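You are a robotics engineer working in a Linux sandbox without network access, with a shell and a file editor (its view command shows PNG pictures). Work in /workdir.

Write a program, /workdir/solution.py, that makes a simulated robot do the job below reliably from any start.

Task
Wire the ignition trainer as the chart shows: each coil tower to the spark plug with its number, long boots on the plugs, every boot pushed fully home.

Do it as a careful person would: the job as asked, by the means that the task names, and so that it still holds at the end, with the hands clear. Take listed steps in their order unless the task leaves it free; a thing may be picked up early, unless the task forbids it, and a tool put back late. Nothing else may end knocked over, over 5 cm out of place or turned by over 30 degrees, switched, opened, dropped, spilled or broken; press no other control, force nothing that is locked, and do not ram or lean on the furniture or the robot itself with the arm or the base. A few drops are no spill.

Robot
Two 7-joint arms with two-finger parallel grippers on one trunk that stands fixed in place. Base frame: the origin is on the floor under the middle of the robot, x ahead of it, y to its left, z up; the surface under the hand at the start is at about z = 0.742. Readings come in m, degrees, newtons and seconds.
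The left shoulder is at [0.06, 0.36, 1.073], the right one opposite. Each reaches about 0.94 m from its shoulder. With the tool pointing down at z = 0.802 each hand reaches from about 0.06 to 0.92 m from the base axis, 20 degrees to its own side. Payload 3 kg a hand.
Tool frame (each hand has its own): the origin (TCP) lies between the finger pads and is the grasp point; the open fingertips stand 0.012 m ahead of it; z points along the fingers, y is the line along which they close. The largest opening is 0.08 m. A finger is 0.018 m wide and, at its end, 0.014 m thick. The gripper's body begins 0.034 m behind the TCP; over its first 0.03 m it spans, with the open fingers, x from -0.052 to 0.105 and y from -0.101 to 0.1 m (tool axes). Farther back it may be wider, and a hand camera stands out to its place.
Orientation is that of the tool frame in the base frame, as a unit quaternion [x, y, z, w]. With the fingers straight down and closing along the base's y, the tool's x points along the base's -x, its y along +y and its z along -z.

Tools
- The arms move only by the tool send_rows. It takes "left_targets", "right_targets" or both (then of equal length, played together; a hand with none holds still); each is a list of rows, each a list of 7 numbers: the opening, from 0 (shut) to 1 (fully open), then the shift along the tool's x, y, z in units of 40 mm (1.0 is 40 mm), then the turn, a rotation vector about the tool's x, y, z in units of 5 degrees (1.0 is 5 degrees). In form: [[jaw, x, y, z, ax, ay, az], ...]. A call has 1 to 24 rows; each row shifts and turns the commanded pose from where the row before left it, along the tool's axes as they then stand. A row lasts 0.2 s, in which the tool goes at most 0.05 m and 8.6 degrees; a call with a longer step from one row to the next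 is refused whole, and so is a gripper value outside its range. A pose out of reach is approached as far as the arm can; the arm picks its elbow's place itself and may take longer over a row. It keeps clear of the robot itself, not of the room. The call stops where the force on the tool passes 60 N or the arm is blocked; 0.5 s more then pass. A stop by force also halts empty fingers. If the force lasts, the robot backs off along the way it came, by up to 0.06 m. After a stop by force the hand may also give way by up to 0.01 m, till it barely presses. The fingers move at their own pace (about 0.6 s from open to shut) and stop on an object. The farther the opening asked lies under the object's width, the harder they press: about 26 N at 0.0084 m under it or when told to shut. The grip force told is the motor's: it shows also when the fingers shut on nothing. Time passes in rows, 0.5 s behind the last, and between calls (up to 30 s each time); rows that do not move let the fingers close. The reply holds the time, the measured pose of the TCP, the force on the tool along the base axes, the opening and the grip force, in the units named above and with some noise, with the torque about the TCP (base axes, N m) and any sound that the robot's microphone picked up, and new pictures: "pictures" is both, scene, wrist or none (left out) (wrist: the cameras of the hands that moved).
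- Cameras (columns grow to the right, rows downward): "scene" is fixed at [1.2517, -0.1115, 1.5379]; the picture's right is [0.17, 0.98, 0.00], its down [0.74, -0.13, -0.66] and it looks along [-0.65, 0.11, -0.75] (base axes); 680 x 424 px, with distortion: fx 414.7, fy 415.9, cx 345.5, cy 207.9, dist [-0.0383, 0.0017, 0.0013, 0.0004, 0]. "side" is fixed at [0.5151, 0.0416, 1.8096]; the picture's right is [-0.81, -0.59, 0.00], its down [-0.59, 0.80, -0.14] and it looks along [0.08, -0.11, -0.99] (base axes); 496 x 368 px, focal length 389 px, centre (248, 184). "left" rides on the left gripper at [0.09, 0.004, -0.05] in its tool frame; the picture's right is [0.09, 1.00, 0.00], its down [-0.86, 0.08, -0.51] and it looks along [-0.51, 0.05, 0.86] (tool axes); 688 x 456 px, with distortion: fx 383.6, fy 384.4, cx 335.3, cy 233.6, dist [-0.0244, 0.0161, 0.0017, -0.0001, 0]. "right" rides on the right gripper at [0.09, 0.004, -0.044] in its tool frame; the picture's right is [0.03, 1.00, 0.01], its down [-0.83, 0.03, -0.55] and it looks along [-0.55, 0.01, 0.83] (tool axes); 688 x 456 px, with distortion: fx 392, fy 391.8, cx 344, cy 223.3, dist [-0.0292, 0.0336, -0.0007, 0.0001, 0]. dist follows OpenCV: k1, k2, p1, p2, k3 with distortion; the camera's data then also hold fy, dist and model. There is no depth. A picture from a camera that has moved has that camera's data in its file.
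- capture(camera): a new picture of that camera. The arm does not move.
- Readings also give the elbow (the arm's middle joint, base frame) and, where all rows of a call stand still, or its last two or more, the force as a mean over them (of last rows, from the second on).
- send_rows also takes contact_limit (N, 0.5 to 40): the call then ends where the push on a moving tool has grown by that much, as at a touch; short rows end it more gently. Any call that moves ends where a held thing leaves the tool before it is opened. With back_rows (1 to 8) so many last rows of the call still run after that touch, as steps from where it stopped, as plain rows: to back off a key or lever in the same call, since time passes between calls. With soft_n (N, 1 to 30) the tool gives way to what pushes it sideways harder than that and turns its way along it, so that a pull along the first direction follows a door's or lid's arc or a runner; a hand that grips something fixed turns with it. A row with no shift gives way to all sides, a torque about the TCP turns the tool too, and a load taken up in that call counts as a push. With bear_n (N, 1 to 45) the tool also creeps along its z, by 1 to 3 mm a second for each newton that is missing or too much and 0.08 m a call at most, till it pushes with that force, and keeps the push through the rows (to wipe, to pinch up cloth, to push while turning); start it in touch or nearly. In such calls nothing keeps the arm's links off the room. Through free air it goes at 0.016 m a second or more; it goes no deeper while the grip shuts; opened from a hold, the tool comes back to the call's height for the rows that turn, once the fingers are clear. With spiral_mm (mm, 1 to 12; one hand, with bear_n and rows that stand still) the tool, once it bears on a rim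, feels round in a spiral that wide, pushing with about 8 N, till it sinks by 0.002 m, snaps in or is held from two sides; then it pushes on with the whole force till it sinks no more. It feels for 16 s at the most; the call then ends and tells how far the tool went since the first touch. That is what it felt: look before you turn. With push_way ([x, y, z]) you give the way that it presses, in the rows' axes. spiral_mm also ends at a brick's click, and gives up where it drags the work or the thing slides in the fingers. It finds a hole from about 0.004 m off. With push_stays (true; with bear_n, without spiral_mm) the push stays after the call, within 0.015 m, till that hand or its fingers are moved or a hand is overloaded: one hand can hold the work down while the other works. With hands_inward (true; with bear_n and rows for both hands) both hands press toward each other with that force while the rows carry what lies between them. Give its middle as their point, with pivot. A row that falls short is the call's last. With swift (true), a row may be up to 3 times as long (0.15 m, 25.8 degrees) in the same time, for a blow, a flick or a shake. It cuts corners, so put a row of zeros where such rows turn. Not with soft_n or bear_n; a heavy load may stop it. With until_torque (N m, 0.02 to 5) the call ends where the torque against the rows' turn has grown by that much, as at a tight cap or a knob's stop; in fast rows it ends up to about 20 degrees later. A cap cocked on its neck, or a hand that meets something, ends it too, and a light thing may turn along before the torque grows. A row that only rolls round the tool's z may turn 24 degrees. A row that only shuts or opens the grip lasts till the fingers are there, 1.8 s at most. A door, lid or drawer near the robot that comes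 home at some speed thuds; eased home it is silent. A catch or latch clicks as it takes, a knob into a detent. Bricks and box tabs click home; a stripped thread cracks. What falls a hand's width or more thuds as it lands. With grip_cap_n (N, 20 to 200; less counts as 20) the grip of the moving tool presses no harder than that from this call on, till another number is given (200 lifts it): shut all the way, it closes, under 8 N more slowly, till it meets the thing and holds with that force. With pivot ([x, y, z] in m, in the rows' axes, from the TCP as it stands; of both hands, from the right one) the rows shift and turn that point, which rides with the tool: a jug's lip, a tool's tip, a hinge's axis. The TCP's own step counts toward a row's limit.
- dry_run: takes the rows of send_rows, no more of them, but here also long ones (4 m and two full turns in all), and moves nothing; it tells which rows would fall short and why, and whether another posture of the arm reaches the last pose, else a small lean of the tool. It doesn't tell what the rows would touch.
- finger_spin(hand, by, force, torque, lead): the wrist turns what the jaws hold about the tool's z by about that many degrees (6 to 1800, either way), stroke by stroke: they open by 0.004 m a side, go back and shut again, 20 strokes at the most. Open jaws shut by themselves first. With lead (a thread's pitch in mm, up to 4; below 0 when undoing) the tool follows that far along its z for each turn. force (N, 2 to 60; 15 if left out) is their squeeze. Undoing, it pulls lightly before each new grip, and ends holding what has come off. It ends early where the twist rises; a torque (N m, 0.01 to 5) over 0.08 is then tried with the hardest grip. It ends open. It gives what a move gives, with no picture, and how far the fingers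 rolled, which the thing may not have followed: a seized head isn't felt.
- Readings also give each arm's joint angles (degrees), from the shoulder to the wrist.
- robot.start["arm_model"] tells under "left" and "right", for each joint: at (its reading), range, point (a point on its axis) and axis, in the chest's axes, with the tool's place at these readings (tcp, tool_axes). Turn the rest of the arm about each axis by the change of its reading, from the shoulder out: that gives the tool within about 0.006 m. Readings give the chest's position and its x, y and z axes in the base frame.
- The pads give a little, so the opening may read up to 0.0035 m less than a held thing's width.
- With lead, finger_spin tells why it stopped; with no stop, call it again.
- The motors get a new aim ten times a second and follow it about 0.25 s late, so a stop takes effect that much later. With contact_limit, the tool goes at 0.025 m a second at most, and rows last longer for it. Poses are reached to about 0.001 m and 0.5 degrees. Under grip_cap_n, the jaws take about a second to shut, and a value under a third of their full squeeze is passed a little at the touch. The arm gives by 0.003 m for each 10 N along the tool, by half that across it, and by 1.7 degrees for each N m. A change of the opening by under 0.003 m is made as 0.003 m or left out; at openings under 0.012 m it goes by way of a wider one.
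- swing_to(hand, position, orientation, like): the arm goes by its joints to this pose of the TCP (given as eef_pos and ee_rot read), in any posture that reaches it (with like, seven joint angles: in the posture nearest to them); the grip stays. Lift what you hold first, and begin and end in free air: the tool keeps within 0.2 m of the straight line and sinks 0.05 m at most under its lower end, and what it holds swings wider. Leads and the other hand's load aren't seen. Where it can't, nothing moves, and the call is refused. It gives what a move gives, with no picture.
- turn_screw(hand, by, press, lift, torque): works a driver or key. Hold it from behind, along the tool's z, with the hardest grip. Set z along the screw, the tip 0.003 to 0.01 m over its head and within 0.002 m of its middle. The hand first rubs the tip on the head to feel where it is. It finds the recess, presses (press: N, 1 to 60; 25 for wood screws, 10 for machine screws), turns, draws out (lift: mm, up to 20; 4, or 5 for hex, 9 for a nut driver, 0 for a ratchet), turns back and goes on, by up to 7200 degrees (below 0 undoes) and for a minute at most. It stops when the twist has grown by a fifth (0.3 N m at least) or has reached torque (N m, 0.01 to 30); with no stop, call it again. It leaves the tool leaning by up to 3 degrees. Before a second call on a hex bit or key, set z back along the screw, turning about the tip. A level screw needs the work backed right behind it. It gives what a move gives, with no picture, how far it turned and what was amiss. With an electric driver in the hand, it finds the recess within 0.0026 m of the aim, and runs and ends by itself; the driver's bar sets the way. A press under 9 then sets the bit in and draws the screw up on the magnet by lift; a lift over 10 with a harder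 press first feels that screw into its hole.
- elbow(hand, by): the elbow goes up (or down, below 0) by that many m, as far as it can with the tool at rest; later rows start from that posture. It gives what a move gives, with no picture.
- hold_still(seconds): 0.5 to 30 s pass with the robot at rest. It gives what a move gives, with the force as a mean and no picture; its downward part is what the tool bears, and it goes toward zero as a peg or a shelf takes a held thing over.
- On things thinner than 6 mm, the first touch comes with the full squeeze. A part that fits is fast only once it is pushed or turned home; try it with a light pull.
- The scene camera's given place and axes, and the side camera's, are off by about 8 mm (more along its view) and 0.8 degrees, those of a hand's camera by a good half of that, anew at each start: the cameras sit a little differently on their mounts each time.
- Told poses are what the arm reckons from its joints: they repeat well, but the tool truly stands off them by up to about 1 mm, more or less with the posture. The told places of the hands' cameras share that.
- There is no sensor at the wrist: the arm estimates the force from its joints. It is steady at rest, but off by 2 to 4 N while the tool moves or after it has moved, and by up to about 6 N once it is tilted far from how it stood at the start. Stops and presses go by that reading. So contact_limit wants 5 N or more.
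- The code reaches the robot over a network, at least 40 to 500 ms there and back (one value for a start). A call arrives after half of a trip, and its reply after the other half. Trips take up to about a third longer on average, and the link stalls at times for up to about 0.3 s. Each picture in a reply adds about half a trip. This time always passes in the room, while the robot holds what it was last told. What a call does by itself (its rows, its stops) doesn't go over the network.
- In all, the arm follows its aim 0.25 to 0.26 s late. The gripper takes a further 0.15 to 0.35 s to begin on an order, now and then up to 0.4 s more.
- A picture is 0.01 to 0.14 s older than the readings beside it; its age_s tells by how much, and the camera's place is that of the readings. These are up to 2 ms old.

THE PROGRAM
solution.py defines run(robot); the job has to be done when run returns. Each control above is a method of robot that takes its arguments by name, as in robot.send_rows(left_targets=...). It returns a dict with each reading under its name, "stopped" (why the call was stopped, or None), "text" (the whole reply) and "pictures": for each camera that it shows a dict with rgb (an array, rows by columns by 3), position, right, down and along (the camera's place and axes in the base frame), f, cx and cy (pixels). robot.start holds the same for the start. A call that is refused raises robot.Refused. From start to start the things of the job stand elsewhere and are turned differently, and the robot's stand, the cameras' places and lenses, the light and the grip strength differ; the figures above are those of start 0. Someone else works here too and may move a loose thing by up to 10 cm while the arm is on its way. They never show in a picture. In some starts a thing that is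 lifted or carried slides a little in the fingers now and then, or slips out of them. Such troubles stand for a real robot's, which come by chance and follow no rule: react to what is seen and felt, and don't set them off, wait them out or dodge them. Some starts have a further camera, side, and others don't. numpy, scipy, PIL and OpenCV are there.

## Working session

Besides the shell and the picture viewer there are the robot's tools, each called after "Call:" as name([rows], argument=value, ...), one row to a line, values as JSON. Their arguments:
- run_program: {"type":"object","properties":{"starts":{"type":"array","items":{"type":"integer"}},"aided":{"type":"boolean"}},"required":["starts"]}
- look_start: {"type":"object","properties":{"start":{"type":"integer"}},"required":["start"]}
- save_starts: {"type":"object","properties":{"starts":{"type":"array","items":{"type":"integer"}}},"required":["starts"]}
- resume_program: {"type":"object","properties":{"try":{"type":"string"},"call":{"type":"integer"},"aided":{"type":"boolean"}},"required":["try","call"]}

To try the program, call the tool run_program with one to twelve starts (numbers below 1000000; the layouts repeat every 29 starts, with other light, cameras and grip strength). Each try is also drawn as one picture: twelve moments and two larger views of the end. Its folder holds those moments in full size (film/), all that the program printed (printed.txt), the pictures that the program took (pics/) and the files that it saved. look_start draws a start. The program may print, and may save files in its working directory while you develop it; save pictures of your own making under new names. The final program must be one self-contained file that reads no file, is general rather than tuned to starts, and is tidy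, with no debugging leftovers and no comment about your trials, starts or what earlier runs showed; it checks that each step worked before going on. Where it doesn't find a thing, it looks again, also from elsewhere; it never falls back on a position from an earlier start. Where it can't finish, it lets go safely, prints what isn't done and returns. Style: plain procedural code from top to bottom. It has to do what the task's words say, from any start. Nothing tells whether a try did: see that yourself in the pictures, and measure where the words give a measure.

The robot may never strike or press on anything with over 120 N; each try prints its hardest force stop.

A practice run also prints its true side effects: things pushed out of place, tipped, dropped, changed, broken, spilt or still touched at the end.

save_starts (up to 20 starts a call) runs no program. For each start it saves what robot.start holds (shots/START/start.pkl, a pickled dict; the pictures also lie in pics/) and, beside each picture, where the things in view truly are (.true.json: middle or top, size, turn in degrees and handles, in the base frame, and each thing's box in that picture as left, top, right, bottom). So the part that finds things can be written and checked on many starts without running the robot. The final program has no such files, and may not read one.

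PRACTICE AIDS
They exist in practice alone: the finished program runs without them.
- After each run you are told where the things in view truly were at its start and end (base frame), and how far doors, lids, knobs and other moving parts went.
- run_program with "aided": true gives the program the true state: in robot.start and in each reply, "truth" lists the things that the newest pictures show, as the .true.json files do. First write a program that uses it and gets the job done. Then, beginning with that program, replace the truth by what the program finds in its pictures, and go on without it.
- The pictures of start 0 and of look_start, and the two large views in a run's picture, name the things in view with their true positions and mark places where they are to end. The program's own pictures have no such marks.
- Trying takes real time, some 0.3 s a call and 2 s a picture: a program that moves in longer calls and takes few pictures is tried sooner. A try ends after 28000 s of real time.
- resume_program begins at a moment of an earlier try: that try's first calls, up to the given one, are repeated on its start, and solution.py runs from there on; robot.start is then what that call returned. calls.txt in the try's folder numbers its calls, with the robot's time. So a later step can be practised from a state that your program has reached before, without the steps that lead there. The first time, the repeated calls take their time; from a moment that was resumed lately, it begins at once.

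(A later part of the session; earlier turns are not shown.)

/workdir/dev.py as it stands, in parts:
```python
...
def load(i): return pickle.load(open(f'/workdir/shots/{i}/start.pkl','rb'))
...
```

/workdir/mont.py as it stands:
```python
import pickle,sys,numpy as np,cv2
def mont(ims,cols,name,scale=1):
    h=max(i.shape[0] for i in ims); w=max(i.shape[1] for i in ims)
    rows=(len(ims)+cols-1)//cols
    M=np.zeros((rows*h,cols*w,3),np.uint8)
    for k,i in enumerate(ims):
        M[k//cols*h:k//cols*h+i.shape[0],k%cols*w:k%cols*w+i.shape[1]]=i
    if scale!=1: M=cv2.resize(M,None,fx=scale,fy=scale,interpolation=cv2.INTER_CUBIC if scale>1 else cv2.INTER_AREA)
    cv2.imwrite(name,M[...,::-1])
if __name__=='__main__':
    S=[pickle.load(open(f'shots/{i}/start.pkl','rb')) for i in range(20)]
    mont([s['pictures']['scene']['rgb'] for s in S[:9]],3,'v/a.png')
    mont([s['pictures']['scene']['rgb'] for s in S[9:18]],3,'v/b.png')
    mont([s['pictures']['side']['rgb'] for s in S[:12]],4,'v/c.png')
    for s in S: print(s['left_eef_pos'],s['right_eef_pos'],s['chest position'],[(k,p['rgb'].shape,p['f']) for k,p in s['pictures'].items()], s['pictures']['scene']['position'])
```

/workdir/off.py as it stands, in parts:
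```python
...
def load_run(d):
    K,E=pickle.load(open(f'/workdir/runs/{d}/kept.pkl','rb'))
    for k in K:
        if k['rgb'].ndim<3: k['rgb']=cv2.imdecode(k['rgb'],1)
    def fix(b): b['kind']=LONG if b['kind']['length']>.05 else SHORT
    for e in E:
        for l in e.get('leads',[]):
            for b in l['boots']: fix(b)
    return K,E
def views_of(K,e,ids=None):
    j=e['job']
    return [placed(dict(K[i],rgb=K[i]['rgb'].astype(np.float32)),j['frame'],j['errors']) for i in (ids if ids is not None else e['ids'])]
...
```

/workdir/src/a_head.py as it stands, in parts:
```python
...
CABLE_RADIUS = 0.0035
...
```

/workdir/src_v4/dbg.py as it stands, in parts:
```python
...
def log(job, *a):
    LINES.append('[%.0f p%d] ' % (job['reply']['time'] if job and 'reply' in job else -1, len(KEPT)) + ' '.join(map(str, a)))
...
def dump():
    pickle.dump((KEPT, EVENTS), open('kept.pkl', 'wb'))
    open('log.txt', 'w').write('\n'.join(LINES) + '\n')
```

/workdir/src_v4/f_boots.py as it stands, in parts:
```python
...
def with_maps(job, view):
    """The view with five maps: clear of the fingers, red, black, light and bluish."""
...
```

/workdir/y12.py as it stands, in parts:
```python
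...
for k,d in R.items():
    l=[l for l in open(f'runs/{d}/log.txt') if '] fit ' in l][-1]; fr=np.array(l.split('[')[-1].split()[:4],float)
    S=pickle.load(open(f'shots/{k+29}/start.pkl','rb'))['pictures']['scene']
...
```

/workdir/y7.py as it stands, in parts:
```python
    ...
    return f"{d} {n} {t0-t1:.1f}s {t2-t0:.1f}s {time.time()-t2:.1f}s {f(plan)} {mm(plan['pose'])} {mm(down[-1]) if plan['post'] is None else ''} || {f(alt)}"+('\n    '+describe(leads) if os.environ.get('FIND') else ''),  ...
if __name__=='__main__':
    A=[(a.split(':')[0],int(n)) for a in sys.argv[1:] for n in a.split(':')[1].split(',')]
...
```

View /workdir/v/a.png

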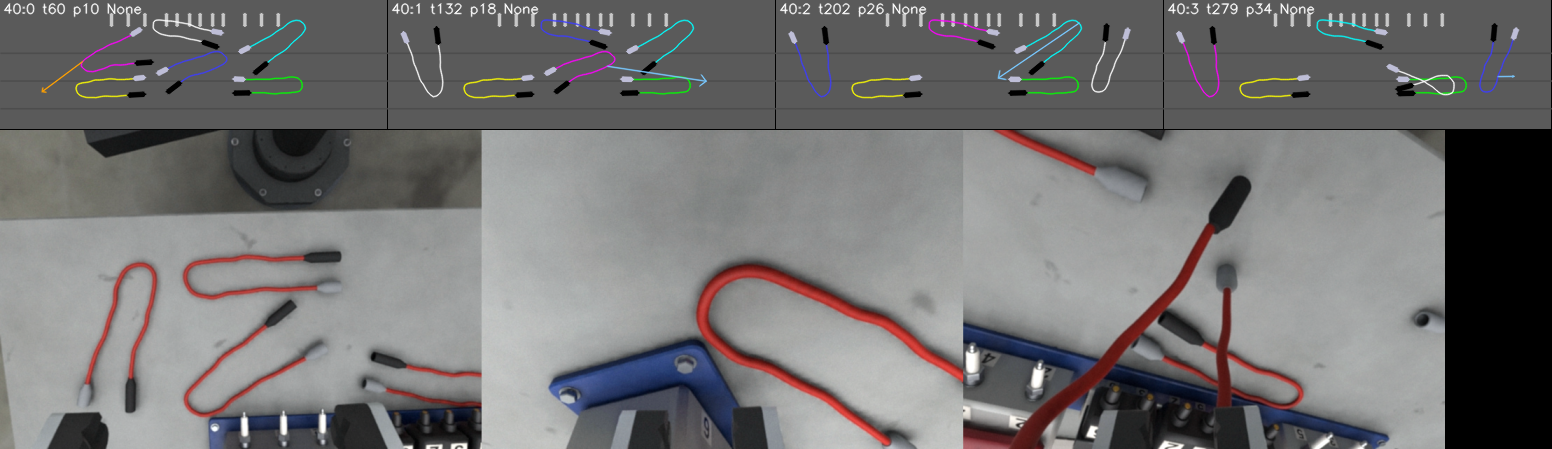

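```bash
cd /workdir && cat > y19.py <<'E'
from off import *
import re
from multiprocessing import Pool
def one(d):
    K,E=pickle.load(open(f'runs/{d}/kept.pkl','rb')); j=E[0]['job']; out=[]
    for l in open(f'runs/{d}/log.txt'):
        m=re.match(r'\[(\d+) p(\d+)\] snag\? (\d+) (\d+)',l)
        if not m: continue
        i=int(m[2])-1; K[i]['rgb']=cv2.imdecode(K[i]['rgb'],1)
        view=with_maps(j,views_of(K,E[0],[i])[0])
        hw=cv2.distanceTransform(np.uint8(view["maps"][...,1]>0.3),cv2.DIST_L2,3); r=[]
        for D in (0.115,0.135):
            px=np.argwhere(hw>view["focal"][0]*CABLE_RADIUS/D)[:,::-1]
            rays=np.c_[(px-view["centre"])/view["focal"],np.ones(len(px))]@view["axes"].T
            x,y,_=(view["place"]+rays*(0.09-view["place"][2])/np.minimum(rays[:,2:],-0.01)).T
            r.append(int(((abs(x-0.1)>0.04)|(abs(abs(y)-0.24)>0.11)).sum()))
        out.append((d,i,int(m[4]),*r,cv2.resize(K[i]['rgb'],(258,171)) if r[1]>150 else None))
    return out
if __name__=='__main__':
    with Pool(2) as P: R=sum(P.map(one,sys.argv[1:],1),[])
    pickle.dump(R,open('snag.pkl','wb'))
    R.sort(key=lambda r:-r[4]); ims=[]
    print(len(R),[(t,sum(r[3]>t for r in R),sum(r[4]>t for r in R)) for t in (50,100,200,300,600,1000)])
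    for r in R[:36]:
        im=r[5].copy(); cv2.putText(im,'%s:%d %d/%d/%d'%(r[0][9:],*r[1:5]),(3,13),0,.45,(0,0,255),1,cv2.LINE_AA); ims.append(im)
    mont(ims,6,'v/a.png')
E
python y19.py $(ls runs | grep -E '^0(2[1239]|30)')
```

```text
492 [(50, 100, 176), (100, 70, 142), (200, 45, 96), (300, 29, 73), (600, 17, 41), (1000, 11, 21)]
```

View /workdir/v/a.png

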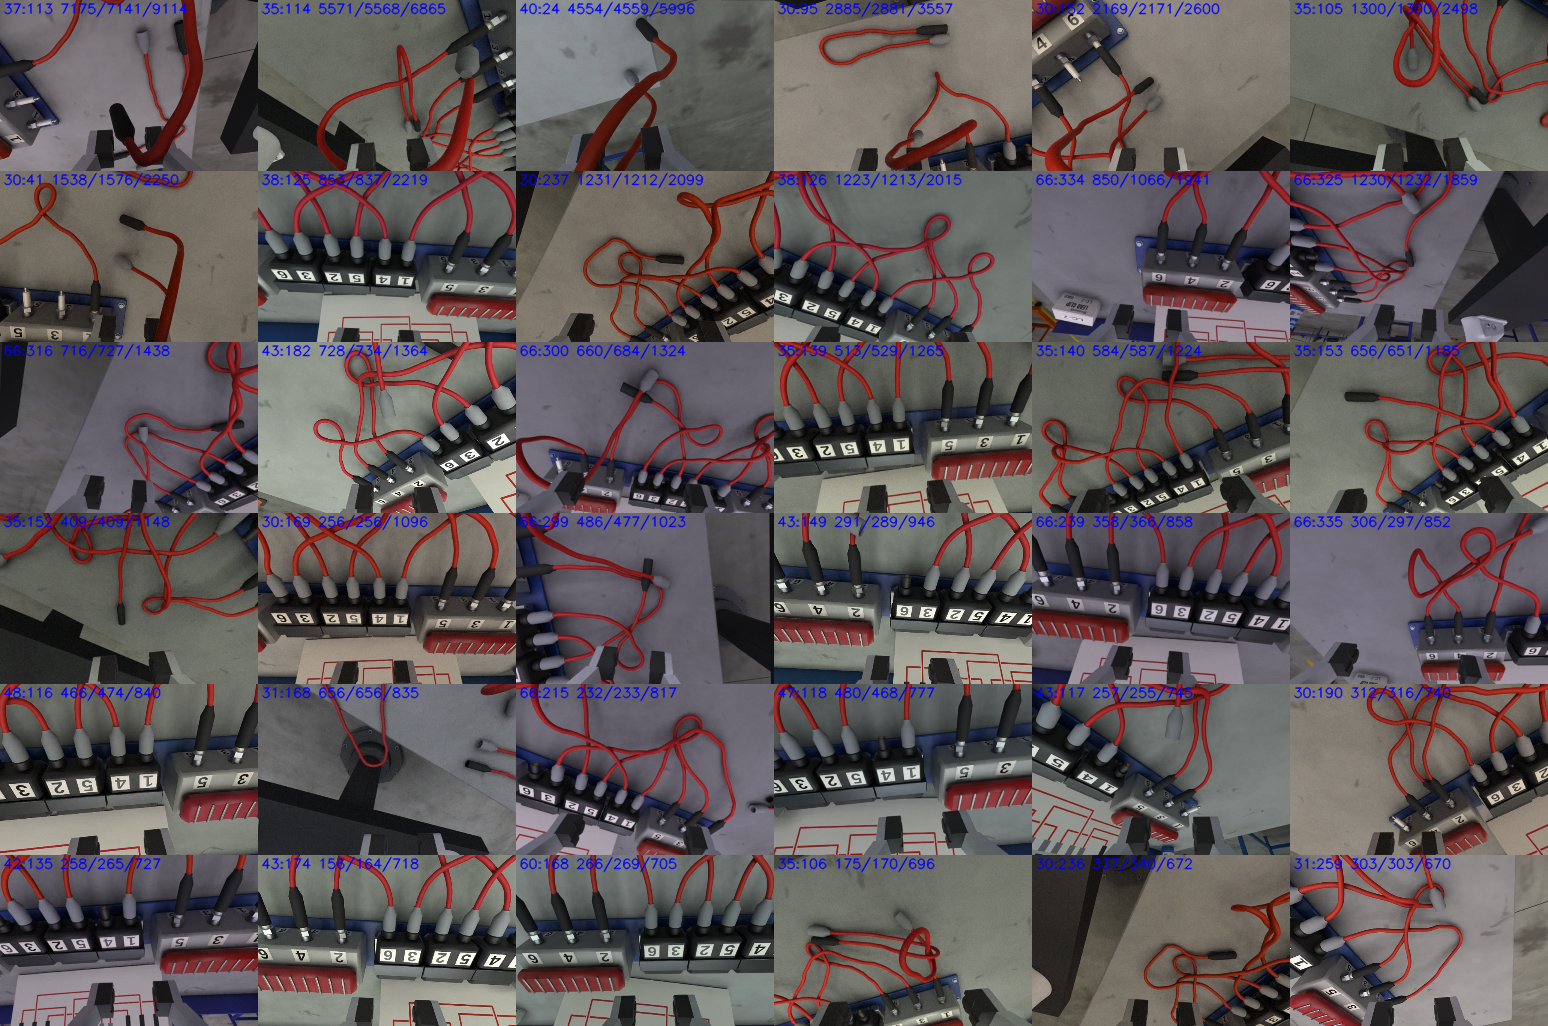

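```bash
cd /workdir && sed -i 's/for D in (0.115,0.135):/for D in (0.13,0.15):/; s/px=np.argwhere(hw>view\["focal"\]\[0\]\*CABLE_RADIUS\/D)\[:,::-1\]/px=np.argwhere(hw>view["focal"][0]*CABLE_RADIUS\/D)[:,::-1]; px=px[px[:,1]>0.65*len(hw)]/; s/if r\[1\]>150 else/if r[1]>20 else/; s/R\[:36\]/R[:18]/' y19.py; python y19.py $(ls runs | grep -E '^0(2[1239]|30)')
```

```text
492 [(50, 33, 48), (100, 27, 40), (200, 18, 30), (300, 11, 22), (600, 7, 11), (1000, 6, 7)]
```

View /workdir/v/a.png

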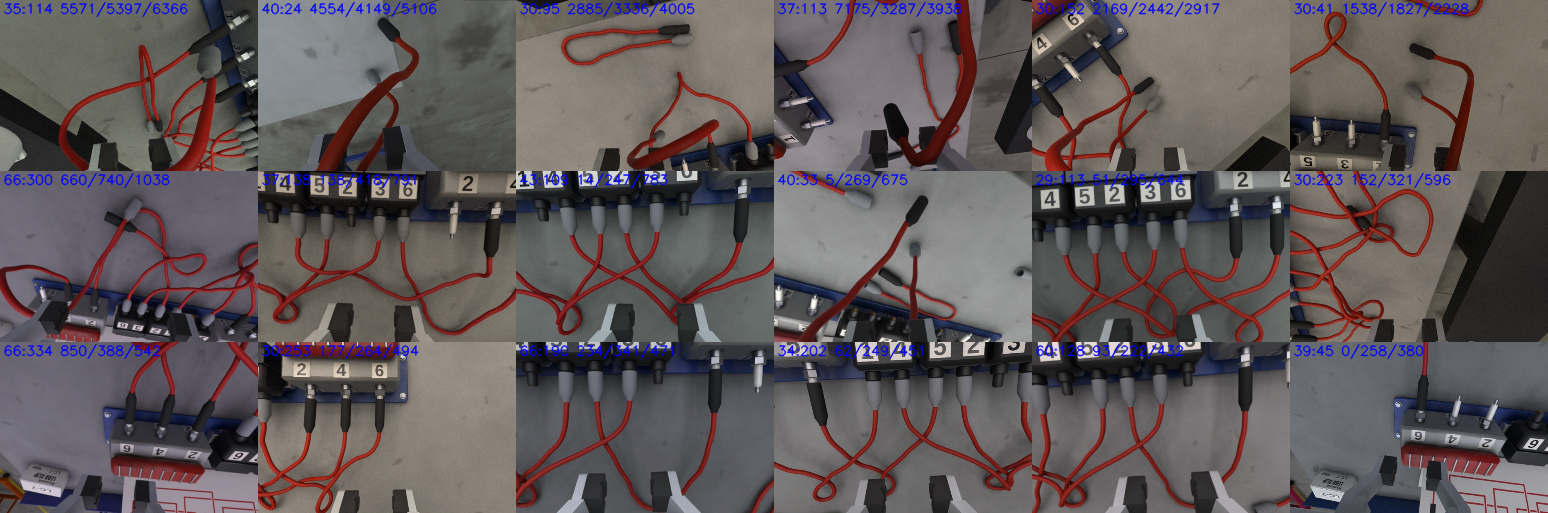

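```bash
cd /workdir && ls && wc -l src/*.py && cat build.sh && cat src/a_head.py src/b_motion.py src/c_camera.py
```

```text
__pycache__
build.sh
cal4.pkl
dev.py
e1.py
e2.py
e3.py
e4.py
e5.py
ed.py
exp.sh
exp1.py
exp2.py
exp3.py
exp4.py
exp5.py
exp6.py
exp7.py
film.py
jobs.pkl
keys.txt
lg.sh
m1.py
m2.py
m3.py
m4.py
m5.log
m5.pkl
m5.py
m6.py
m7.py
mkjob.py
mont.py
off.py
old_collect.py
pics
pics.py
pl.sh
reloc.py
rod.py
rod2.py
runs
sh.py
shots
sk.py
snag.pkl
solution.py
src
src_v1
src_v2
src_v3
src_v4
start0
story.py
sv.py
v
x1.py
x2.py
x3.py
x3lib.py
x4.py
x5.py
xlib.py
y1.py
y10.py
y11.py
y12.py
y13.py
y14.py
y15.py
y16.py
y17.py
y18.py
y19.py
y2.py
y3.py
y4.py
y5.py
y6.py
y7.py
y8.py
y9.py
z1.py
z2.py
z3.py
z4.py
z5.py
   82 src/a_head.py
  140 src/b_motion.py
   71 src/c_camera.py
  108 src/d_trainer.py
   24 src/dbg.py
   26 src/e_digits.py
  128 src/f_boots.py
  185 src/g_cables.py
  354 src/h_plan.py
  218 src/i_act.py
   69 src/t_main.py
    6 src/z_dbg.py
 1411 total
#!/bin/bash
cd /workdir/src
if [ "$1" = final ]; then cat a_head.py [b-t]_*.py | grep -v '#DBG' > ../solution.py
else cat a_head.py dbg.py [b-t]_*.py z_dbg.py > ../solution.py; fi
python -m py_compile ../solution.py && wc -l ../solution.py
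"""Wire the ignition trainer: each coil tower to the spark plug with the same number.

The number labels give the trainer's place and calibrate the hand cameras. Then, lead by
lead, the cables are traced in pictures from above, a long boot is pushed on a plug, and the
short boot at the other end of that cable is pushed on the tower with the plug's number.

Lengths are in metres, angles in degrees. Places are in the trainer's frame: the origin is on
the table under the middle of the tower tips, x is the way that boots go on, z is up.
A pose is [x, y, z, yaw, pitch, roll]; with all three angles 0 the fingers point down and
the hand's camera looks toward +x.
"""
import contextlib
import itertools

import cv2
import numpy as np
from scipy import ndimage
from scipy.optimize import least_squares, linear_sum_assignment
from scipy.spatial import cKDTree
from scipy.spatial.transform import Rotation

# The trainer. Its twelve posts are six plugs and then six towers, each from left to right.
POST_Y = np.array([0.3, 0.24, 0.18, -0.18, -0.24, -0.3, 0.102, 0.064, 0.019, -0.019, -0.064, -0.102])
POST_Z = 0.0525
PLUGS, TOWERS = range(6), range(6, 12)
LABELS = np.c_[[0.0578] * 6 + [0.05] * 6, POST_Y, [0.079] * 6 + [0.077] * 6]
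LABEL_SIDE = 0.024
DIGITS = """
.##.. .###. .###. ..##. ####. .###.
###.. ##.## ##.## ..##. ##... ##...
..#.. ...## ...## .#.#. ####. ##...
..#.. ..##. ..##. .#.#. ##### #####
..#.. .##.. ...## ##.## ....# ##..#
..#.. ##... ##.## ##### #..## ##.##
##### ##### .###. ...#. .###. .###.
"""

# The leads. For a boot: its length, its radius, how far from its tail it may be gripped, the
# posts that take it, how far it goes over one, and the x of its tail when it is home.
LONG = {"length": 0.058, "radius": 0.0085, "grips": [0.028, 0.042], "posts": PLUGS, "depth": 0.031, "home": -0.0395}
SHORT = {"length": 0.038, "radius": 0.0095, "grips": [0.025], "posts": TOWERS, "depth": 0.017, "home": -0.021}
TAPER = 0.014
CABLE_LENGTH = 0.433
CABLE_RADIUS = 0.0035

# A lead is modelled as a chain of balls. For each: how far it is along the cable, and how
# much it would matter if another lead came to lie on it.
BOOT_BALLS, CABLE_BALLS = 6, 62
ALONG = np.r_[np.linspace(-0.052, -0.006, BOOT_BALLS), np.linspace(0, CABLE_LENGTH, CABLE_BALLS),
              np.linspace(0.006, 0.032, BOOT_BALLS) + CABLE_LENGTH]
WORTH = np.repeat([1.3, 0.1, 0.3], [BOOT_BALLS, CABLE_BALLS, BOOT_BALLS])

# Seeing. A lookout is the place (x, y) on the table that the left hand looks at, and its pitch.
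LOOKOUTS = [(-0.13, 0.5, -14), (-0.2, 0.3, -28), (-0.15, 0.15, -8), (-0.1, 0.17, -28), (-0.24, 0.42, -5)]
TRACE_STEP = 0.007
BEND_COST = 2.5
SURE_BOOT = 0.6
SURE_PAIR = 5
LEAST_GAIN = 4

# Handling.
LEANS = (0, 8, 15, 25, 33)  # how far the fingers may lean toward the mouth of a boot that they hold
LOW = 0.13  # a lead that is on a post by its other end is carried at this height
HIGH = 0.17  # an empty hand clears everything at this height
HANG = 0.4  # a lead that is held by one end hangs free at this height
NEAREST_X, FARTHEST_Y = -0.29, 0.6  # leads are laid within these bounds, for the table's edges
RAKE_X, RAKED_X = -0.016, -0.125  # how far the fingers reach under the posts, and how far they draw a lead out
CREEP = 0.002  # the length of a row in which the fingers may meet something
FIRM_PUSH = 50
HOME_WITHIN = 0.005  # a boot that has snapped home can look this much short of it, as it tilts
MOST_STEPS = 40

# The robot.
SIDES = {"left": 1, "right": -1}
ROUGH_TABLE_Z = 0.742
PARKED_JOINTS = [-43, -25, 0, 135, 0, 65, -43]
FULL_OPENING = 0.08
FINGERTIP = 0.012
# A finger's half width and thickness at two places along the tool's z.
FINGER_SECTIONS = [(FINGERTIP, 0.009, 0.014), (-0.034, 0.011, 0.027)]


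# ---------------------------------------------------------------- moving the arms

def unit(vectors):
    return vectors / np.maximum(np.linalg.norm(vectors, axis=-1, keepdims=True), 1e-12)


def heading(yaw, rise=0.0):
    """Unit vectors with that yaw, rising by that angle."""
    yaw, rise = np.broadcast_arrays(np.radians(yaw), np.radians(rise))
    return np.stack([np.cos(yaw) * np.cos(rise), np.sin(yaw) * np.cos(rise), np.sin(rise)], -1)


def yaw_of(vectors):
    return np.degrees(np.arctan2(vectors[..., 1], vectors[..., 0]))


def about_z(yaw):
    return Rotation.from_euler("z", yaw, degrees=True).as_matrix()


def tool_axes(pose):
    lean = Rotation.from_euler("ZXY", pose[..., [3, 5, 4]] * [1, 1, -1], degrees=True)
    return lean.as_matrix() * [-1, 1, -1]


def from_base(frame, point):
    """A point of the base frame in a frame that is given as [x, y, z, yaw]."""
    return (np.asarray(point) - frame[:3]) @ about_z(frame[3])


def wrist_turn(job, hand, pose):
    """About how far the last joint stands from the middle of its range at that pose."""
    middle = yaw_of(pose[..., :3] - from_base(job["frame"], job["shoulder"][hand])) - 45 * SIDES[hand]
    return (pose[..., 3] - middle + 180) % 360 - 180, middle


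def unwound(job, hand, pose):
    """The pose, with the yaw at which the last joint is within its range."""
    pose = np.array(pose, float)
    pose[3] = sum(wrist_turn(job, hand, pose))
    return pose


def stretch(job, hand, pose):
    """The distance from the shoulder to the wrist at that pose."""
    along = tool_axes(pose)[..., 2]
    arm = pose[..., :3] - 0.207 * along - from_base(job["frame"], job["shoulder"][hand])
    return np.linalg.norm(arm - 0.088 * unit(arm - along * (arm * along).sum(-1, keepdims=True)), axis=-1)


def pose_of(job, hand):
    axes = about_z(-job["frame"][3]) @ Rotation.from_quat(job["reply"][hand + "_ee_rot"]).as_matrix()
    yaw, roll, pitch = Rotation.from_matrix(axes * [-1, 1, -1]).as_euler("ZXY", degrees=True)
    return unwound(job, hand, [*from_base(job["frame"], job["reply"][hand + "_eef_pos"]), yaw, -pitch, roll])


def raised(pose, by):
    return np.asarray(pose) + [0, 0, by, 0, 0, 0]


def at_height(pose, z):
    return raised(pose, z - pose[2])


def drawn_back(pose, by):
    """The pose, moved back along the fingers."""
    return pose - by * np.r_[tool_axes(pose)[:, 2], 0, 0, 0]


def rows_through(job, hand, poses, step):
    """Rows that lead from where the hand is through the poses, at most step apart."""
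    rows, here = [], pose_of(job, hand)
    for pose in poses:
        way = unwound(job, hand, pose) - here
        count = int(np.ceil(max(np.linalg.norm(way[:3]) / step, np.abs(way[3:]).sum() / max(step * 180, 8), 0.5)))
        for _ in range(count):
            axes, here = tool_axes(here), here + way / count
            turn = Rotation.from_matrix(axes.T @ tool_axes(here)).as_rotvec(degrees=True)
            rows.append([job["jaw"][hand], *(way[:3] @ axes / count / 0.04).tolist(), *(turn / 5).tolist()])
    return rows


def still_rows(job, hand, count):
    return [[job["jaw"][hand], 0, 0, 0, 0, 0, 0]] * count


def send(job, rows, **options):
    """Play the rows of one hand or both. True if nothing stopped them."""
    count = max(len(part) for part in rows.values())
    rows = {hand: part + still_rows(job, hand, count - len(part)) for hand, part in rows.items()}
    for first in range(0, count, 24):
        targets = {hand + "_targets": part[first:first + 24] for hand, part in rows.items()}
        job["reply"] = job["robot"].send_rows(**targets, **options)
        job["snapped"] |= "snap" in str(job["reply"].get("heard"))
        job["popped"] |= "pop" in str(job["reply"].get("heard"))
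        note(job, rows, options)  #DBG
        if job["reply"]["stopped"]:
            return False
    return True


def move(job, hand, *poses, step=0.045, **options):
    return send(job, {hand: rows_through(job, hand, poses, step)}, **options)


def move_both(job, poses):
    return send(job, {hand: rows_through(job, hand, [pose], 0.045) for hand, pose in poses.items()})


def set_jaw(job, hand, opening):
    """Open or shut the fingers, and give the gap at which they end."""
    job["jaw"][hand] = float(opening / FULL_OPENING)
    send(job, {hand: still_rows(job, hand, 2)})
    return job["reply"][hand + "_finger_gap"]


def park(job, *hands):
    """Put the hands out of the way, each high up on its own side, and straighten any elbow that has wandered."""
    frame = job["frame"]
    places = {hand: [0.36, 0.64 * SIDES[hand], float(frame[2]) + 0.37] for hand in hands}
    move_both(job, {hand: np.r_[from_base(frame, places[hand]), -frame[3], 0, 0] for hand in hands})
    for hand in hands:
        if abs(job["reply"][hand + "_joint angles"][2]) > 30:
            log(job, 'swing', hand, job["reply"][hand + "_joint angles"])  #DBG
            with contextlib.suppress(job["robot"].Refused):
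                job["reply"] = job["robot"].swing_to(hand=hand, position=places[hand], orientation=[0, 1, 0, 0],
                                                     like=PARKED_JOINTS)
            log(job, 'swung', hand, job["reply"][hand + "_joint angles"])  #DBG


def make_room(job, hand):
    park(job, "left" if hand == "right" else "right")


def can_follow(job, hand, *poses):
    reply = job["robot"].dry_run(**{hand + "_targets": rows_through(job, hand, poses, 0.25)[:24]})
    if hand + " hand would fall short" in reply: log(job, 'dry', hand, reply["text"])  #DBG
    return hand + " hand would fall short" not in reply


# ---------------------------------------------------------------- the hand cameras

def take_picture(job, hand):
    """A picture with its lens, its told place, and that place as seen from the tool."""
    shot = job["robot"].capture(camera=hand)["pictures"][hand]
    place = np.array(shot["position"], float)
    axes = np.array([shot["right"], shot["down"], shot["along"]], float).T
    tool = Rotation.from_quat(job["reply"][hand + "_ee_rot"]).as_matrix()
    picture = {"hand": hand, "rgb": np.asarray(shot["rgb"], np.float32), "told": (place, axes),
               "mount": ((place - job["reply"][hand + "_eef_pos"]) @ tool, tool.T @ axes),
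               "focal": np.array([shot["f"], shot.get("fy", shot["f"])]),
               "centre": np.array([shot["cx"], shot["cy"]]), "dist": np.array(shot.get("dist", [0.0] * 5)),
               "gap": job["reply"][hand + "_finger_gap"]}
    keep(job, picture)  #DBG
    return picture


def corrected(camera, error):
    """A camera's place and axes, shifted and turned by the error of its mount."""
    place, axes = camera
    return place + axes @ error[:3], axes @ Rotation.from_rotvec(error[3:], degrees=True).as_matrix()


def placed(picture, frame, errors):
    """The picture as a view: with its camera's true place and axes in the frame."""
    place, axes = corrected(picture["told"], errors[picture["hand"]])
    return dict(picture, place=from_base(frame, place), axes=about_z(-frame[3]) @ axes)


def project(view, points):
    """The pixels of the points; far outside the picture for points out of the lens's field."""
    local = (points - view["place"]) @ view["axes"]
    depth = np.maximum(local[..., 2], 1e-6)
    x, y = np.clip(local[..., 0] / depth, -1.3, 1.3), np.clip(local[..., 1] / depth, -1.0, 1.0)
    k1, k2, p1, p2 = view["dist"][:4]
    r2 = x * x + y * y
    gain = 1 + r2 * (k1 + k2 * r2) + 2 * (p1 * y + p2 * x)
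    return np.stack([x * gain + p2 * r2, y * gain + p1 * r2], -1) * view["focal"] + view["centre"]


def sample(image, pixels):
    """The image's values at the pixels, 0 outside it."""
    flat = pixels.reshape(-1, 2).astype(np.float32)
    padded = np.pad(flat, ((0, -len(flat) % 1024), (0, 0))).reshape(-1, 1024, 2)
    values = cv2.remap(image, padded, None, cv2.INTER_LINEAR)
    return values.reshape(-1, *image.shape[2:])[:len(flat)].reshape(pixels.shape[:-1] + image.shape[2:])


def level_grid(middle, half_x, half_y, cell):
    """Points on the level plane round middle; x runs down the rows, y along them."""
    xs, ys = (np.arange(-round(half / cell), round(half / cell) + 1) * cell for half in (half_x, half_y))
    return np.stack(np.meshgrid(xs, ys, [0.0], indexing="ij"), -1)[:, :, 0] + middle


def aimed(job, hand, point, distance, yaw, pitch):
    """The pose at which the hand's camera looks at the point, drawn in if it is out of reach."""
    place, axes = job["mount"][hand]
    pose = np.array([0, 0, 0, yaw, pitch, 0], float)
    pose[:3] = point - tool_axes(pose) @ (place + distance * axes[:, 2])
    inward = unit((from_base(job["frame"], job["shoulder"][hand]) - pose[:3])[:2])
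    for _ in range(40):
        reach = stretch(job, hand, pose)
        pose[:2] += 0.01 * inward * (int(reach > 0.68) - int(reach < 0.27))
    return pose


def lookout(job, hand, x, y, pitch):
    """The pose high over the table from which the hand looks at (x, y), mirrored to its own side."""
    return aimed(job, hand, [x, y * SIDES[hand], 0], job["focal"][hand] / 880, 0, pitch)
```

```bash
cd /workdir && cat src/i_act.py
```

```text
# ---------------------------------------------------------------- handling the leads

def seen_again(job, plan):
    """The plan, corrected by a close look from above its grasp; None if the lead is no longer there."""
    view = look(job, plan["hand"])
    if "piece" in plan:
        piece = plan["piece"]
        ways = unit(np.gradient(piece, axis=0))
        shifts = np.outer(np.arange(-0.006, 0.0061, 0.001), unit(np.cross(ways[2], [0, 0, 1])))
        costs = [cable_costs([view, view], piece + shift, ways).mean() + 20 * np.linalg.norm(shift) for shift in shifts]
        log(job, 'cable again', np.round(costs, 2))  #DBG
        return dict(plan, pose=plan["pose"] + np.r_[shifts[np.argmin(costs)], 0, 0, 0]) if min(costs) < 0.6 else None
    old = plan["boot"]
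    boot = fit_boot([view] * 2 + job["views"], old["kind"], old["pose"], [0.002, 0.002, 0.002, 5, 4])
    close = boot_scores([view], old["kind"], boot["pose"][None])[0]
    log(job, 'boot again', mm(old["pose"]), mm(boot["pose"]), round(boot["score"], 2), round(close, 2))  #DBG
    if close < 0.35:
        return None
    if boot_point(boot, plan["grip"])[2] < old["kind"]["radius"] + 0.0025 and abs(boot["pose"][4]) < 6:
        boot["pose"][[2, 4]] = old["kind"]["radius"], 0
    return dict(plan, **boot_grasp(plan["hand"], boot, plan["grip"], plan["lean"], plan["roll"], plan["least_depth"]))


def let_go(job, hand, opening):
    set_jaw(job, hand, opening)
    move(job, hand, drawn_back(pose_of(job, hand), 0.05), contact_limit=15)


def snagged(job, hand):
    """Whether a cable hangs on the raised hand: so near its camera, it looks thick."""
    view = look(job, hand)
    half_widths = cv2.distanceTransform(np.uint8(view["maps"][..., 1] > 0.3), cv2.DIST_L2, 3)
    pixels = np.argwhere(half_widths > view["focal"][0] * CABLE_RADIUS / 0.115)[:, ::-1]
    rays = np.c_[(pixels - view["centre"]) / view["focal"], np.ones(len(pixels))] @ view["axes"].T
    at_covers = view["place"] + rays * (LABELS[0, 2] - view["place"][2]) / np.minimum(rays[:, 2:], -0.01)
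    log(job, 'snag?', len(pixels), (at_covers[:, 0] < 0.05).sum())  #DBG
    return (at_covers[:, 0] < 0.05).sum() > 300


def rise(job, hand):
    """Raise the empty hand. If a cable has caught on it, tip that off sideways or over the camera."""
    here = pose_of(job, hand)
    free = move(job, hand, drawn_back(here, max(HIGH + 0.03 - here[2], 0)), contact_limit=15)
    for limit, tilt in itertools.product((15, 25, 40), [(0, 65), (60, 0), (0, -65)]):
        if free and not snagged(job, hand):
            return
        log(job, 'SHED', tilt)  #DBG
        here = pose_of(job, hand)
        upright = np.r_[np.clip(here[0], -0.18, -0.12), here[1], 0.3, wrist_turn(job, hand, here)[1] + 45 * SIDES[hand], 0, 0]
        tipped = np.r_[upright[:4], tilt]
        job["jaw"][hand] = 1.0
        move(job, hand, at_height(tipped, HIGH), contact_limit=15)
        free = move(job, hand, tipped, upright, contact_limit=limit)
    if not free:
        raise RuntimeError(f"a cable holds the {hand} hand fast")


def pick_up(job, plan):
    """Take hold as planned. Gives the plan with the grasp as it turned out, or None."""
    hand = plan["hand"]
    job["jaw"][hand] = plan["opening"] / FULL_OPENING
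    above = drawn_back(plan["pose"], 0.07)
    plan = move(job, hand, at_height(above, max(HIGH, above[2])), above) and seen_again(job, plan)
    if not plan:
        return None
    pose = plan["pose"]
    if move(job, hand, drawn_back(pose, 0.035), step=0.02):
        move(job, hand, *(drawn_back(pose, left) for left in np.linspace(0.003, 0, 7)), step=CREEP, contact_limit=8)
    depth = plan["depth"] + (pose[:3] - pose_of(job, hand)[:3]) @ tool_axes(pose)[:, 2]
    if depth < FINGERTIP + 0.001:
        squeeze = 2 * plan["radius"] - set_jaw(job, hand, 0)
        log(job, 'shut', 'depth %.1f (%.1f) squeeze %.1f' % (1000 * depth, 1000 * plan["depth"], 1000 * squeeze), job["reply"][hand + "_gripper_force"])  #DBG
        if -0.0015 < squeeze < 0.004:
            return dict(plan, depth=depth)
    let_go(job, hand, plan["opening"])
    return None


def rake(job, plan):
    """Reach in under the posts, down behind the lead, and draw it out. True if nothing stopped the hand."""
    hand, pose = plan["hand"], plan["pose"]
    job["jaw"][hand] = 0.0
    job["tried"].append(pose)
    entry = pose + [0.01, 0, 0.009, 0, 0, 0]
    above = drawn_back(entry, 0.04)
    return (move(job, hand, at_height(above, HIGH), above) and move(job, hand, entry, pose, step=CREEP, contact_limit=8)
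            and move(job, hand, *way_for(plan, pose)[2], step=2 * CREEP, contact_limit=10))


def still_held(job, plan):
    return job["reply"][plan["hand"] + "_finger_gap"] > 2 * plan["radius"] - 0.005


def tug(job, hand, poses):
    """Pull through the poses, and on again after each stop, no harder than a firm push. True if the hand got through."""
    through = move(job, hand, *poses, contact_limit=30)
    for _ in range(4):
        spare = np.clip(FIRM_PUSH - np.linalg.norm(job["reply"][hand + "_force"]), 5, 40)
        through = through or move(job, hand, poses[-1], contact_limit=float(spare))
    return through


def carry(job, plan):
    """Carry what is held to its post, or without one to its clear place. True if it has come there."""
    hand = plan["hand"]
    up, across, down = way_for(plan, pose_of(job, hand))
    pace = {"contact_limit": 15} if seated_boot(plan["lead"]) else {"step": 0.02}
    lifted = tug(job, hand, up) if needs_tug(plan["lead"]) else move(job, hand, *up, contact_limit=15)
    if lifted and still_held(job, plan) and move(job, hand, *across, **pace):
        move(job, hand, *down, contact_limit=12)
    return still_held(job, plan) and np.linalg.norm(pose_of(job, hand)[:3] - down[-1][:3]) < 0.03


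def lay_down(job, plan):
    """Lower what is held, clear of the posts, and let it go."""
    hand, here = plan["hand"], pose_of(job, plan["hand"])
    low = np.r_[here[:2], release_height(plan), here[3], low_pitch(here), 0]
    while crowding(job, hand, low, plan["opening"], trainer_balls(), 0.01) > 0:
        low[0] -= 0.01
    if still_held(job, plan) and here[2] > low[2] + 0.02:
        move(job, hand, at_height(low, here[2]), low, contact_limit=10)
    job["laid"].append(pose_of(job, hand))
    let_go(job, hand, plan["opening"])


def empty_hands(job):
    """Set down whatever the hands hold, and raise them."""
    for hand in SIDES:
        if job["jaw"][hand] == 0:
            lay_down(job, {"hand": hand, "radius": CABLE_RADIUS, "depth": 0.03, "opening": 0.03})
        rise(job, hand)


def push_firmly(job, hand, farthest):
    """Push toward the trainer in small steps, till a boot snaps home or the push is firm, and ease off. Gives the push."""
    push = 0
    for _ in range(25):
        if job["snapped"] or push > FIRM_PUSH or pose_of(job, hand)[0] > farthest:
            break
        step = np.clip((FIRM_PUSH + 2 - push) / 8000, 0.001, 0.004)
        if not move(job, hand, pose_of(job, hand) + [step, 0, 0, 0, 0, 0]):
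            return push
        push = -np.dot(job["reply"][hand + "_force"], heading(job["frame"][3]))
        log(job, ' ramp', mm(pose_of(job, hand)), round(push))  #DBG
    log(job, 'pushed', mm(pose_of(job, hand)), round(push), job["snapped"])  #DBG
    move(job, hand, pose_of(job, hand) - [push / 3000, 0, 0, 0, 0, 0])
    return push


def put_on(job, plan):
    """Feel for the tip of the post with the held boot, and push the boot on. True if it is on."""
    hand, post, depth = plan["hand"], plan["post"], plan["boot"]["kind"]["depth"]
    home, before = post_pose(plan, post, 0), post_pose(plan, post, depth + 0.008)
    job["snapped"] = False
    for lift in (0, 0.004, -0.004):
        move(job, hand, raised(before, lift), contact_limit=15)
        way = tool_axes(pose_of(job, hand))[0].tolist()
        send(job, {hand: still_rows(job, hand, 4)}, bear_n=20, spiral_mm=6, push_way=way)
        off = home - pose_of(job, hand)
        log(job, 'off', mm(-off))  #DBG
        if job["snapped"] or off[0] < depth - 0.007 and np.linalg.norm(off[1:3]) < 0.008:
            push_firmly(job, hand, home[0] + 0.009)
            return True
        move(job, hand, np.r_[before[0], pose_of(job, hand)[1:]], step=0.01)
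        if not still_held(job, plan):
            break
    return False


def check_post(job, post):
    """Take a close look at the boot on the post. Unless it has snapped home and still is, press on its tail."""
    tail = home_boot(post)["pose"][:3]
    options = [(strain(job, hand, np.r_[tail, 0, pitch, 0]) + pitch / 20 - 10 * side * tail[1], hand, pitch)
               for hand, side in SIDES.items() for pitch in (8, 15, 22)]
    _, hand, pitch = min(options)
    make_room(job, hand)
    # First the fingers slide along the cable; then they grip it, so that the boot can't wedge them open.
    for opening in (0.0092, 0, 0):
        job["jaw"][hand] = 0.027 / FULL_OPENING
        move(job, hand, np.r_[tail + [0.02, 0, 0.08], 0, pitch, 0])
        ahead = tail_offset(look(job, hand), tail, heading(0))
        log(job, 'home?', post, ahead, job["seated"][post])  #DBG
        if job["seated"][post] and ahead is not None and ahead > -HOME_WITHIN:
            break
        behind = drawn_back(np.r_[tail + [min(ahead or 0, 0) - 0.012, 0, 0], 0, pitch, 0], 0.003)
        move(job, hand, raised(behind, 0.04), behind, step=0.012, contact_limit=10)
        set_jaw(job, hand, opening)
        job["snapped"] = False
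        push = push_firmly(job, hand, tail[0] + 0.002)
        let_go(job, hand, 0.027)
        rise(job, hand)
        if job["snapped"] or push > FIRM_PUSH - 10 and job["seated"][post]:
            job["seated"][post] = True
            break
        if ahead is None and push < 15:
            del job["seated"][post]
            job["leads"] = []
            break
    move(job, hand, at_height(pose_of(job, hand), HIGH), contact_limit=15)


def carry_out(job, plan):
    """Do what the plan says. True if it worked."""
    post = plan["post"]
    plan = pick_up(job, plan)
    if not plan:
        return False
    arrived = carry(job, plan)
    if arrived and post is not None:
        if put_on(job, plan):
            let_go(job, plan["hand"], plan["opening"])
            job["seated"][post] = job["snapped"]
            return True
        carry(job, laying(job, plan))
    lay_down(job, plan)
    return arrived and post is None
```

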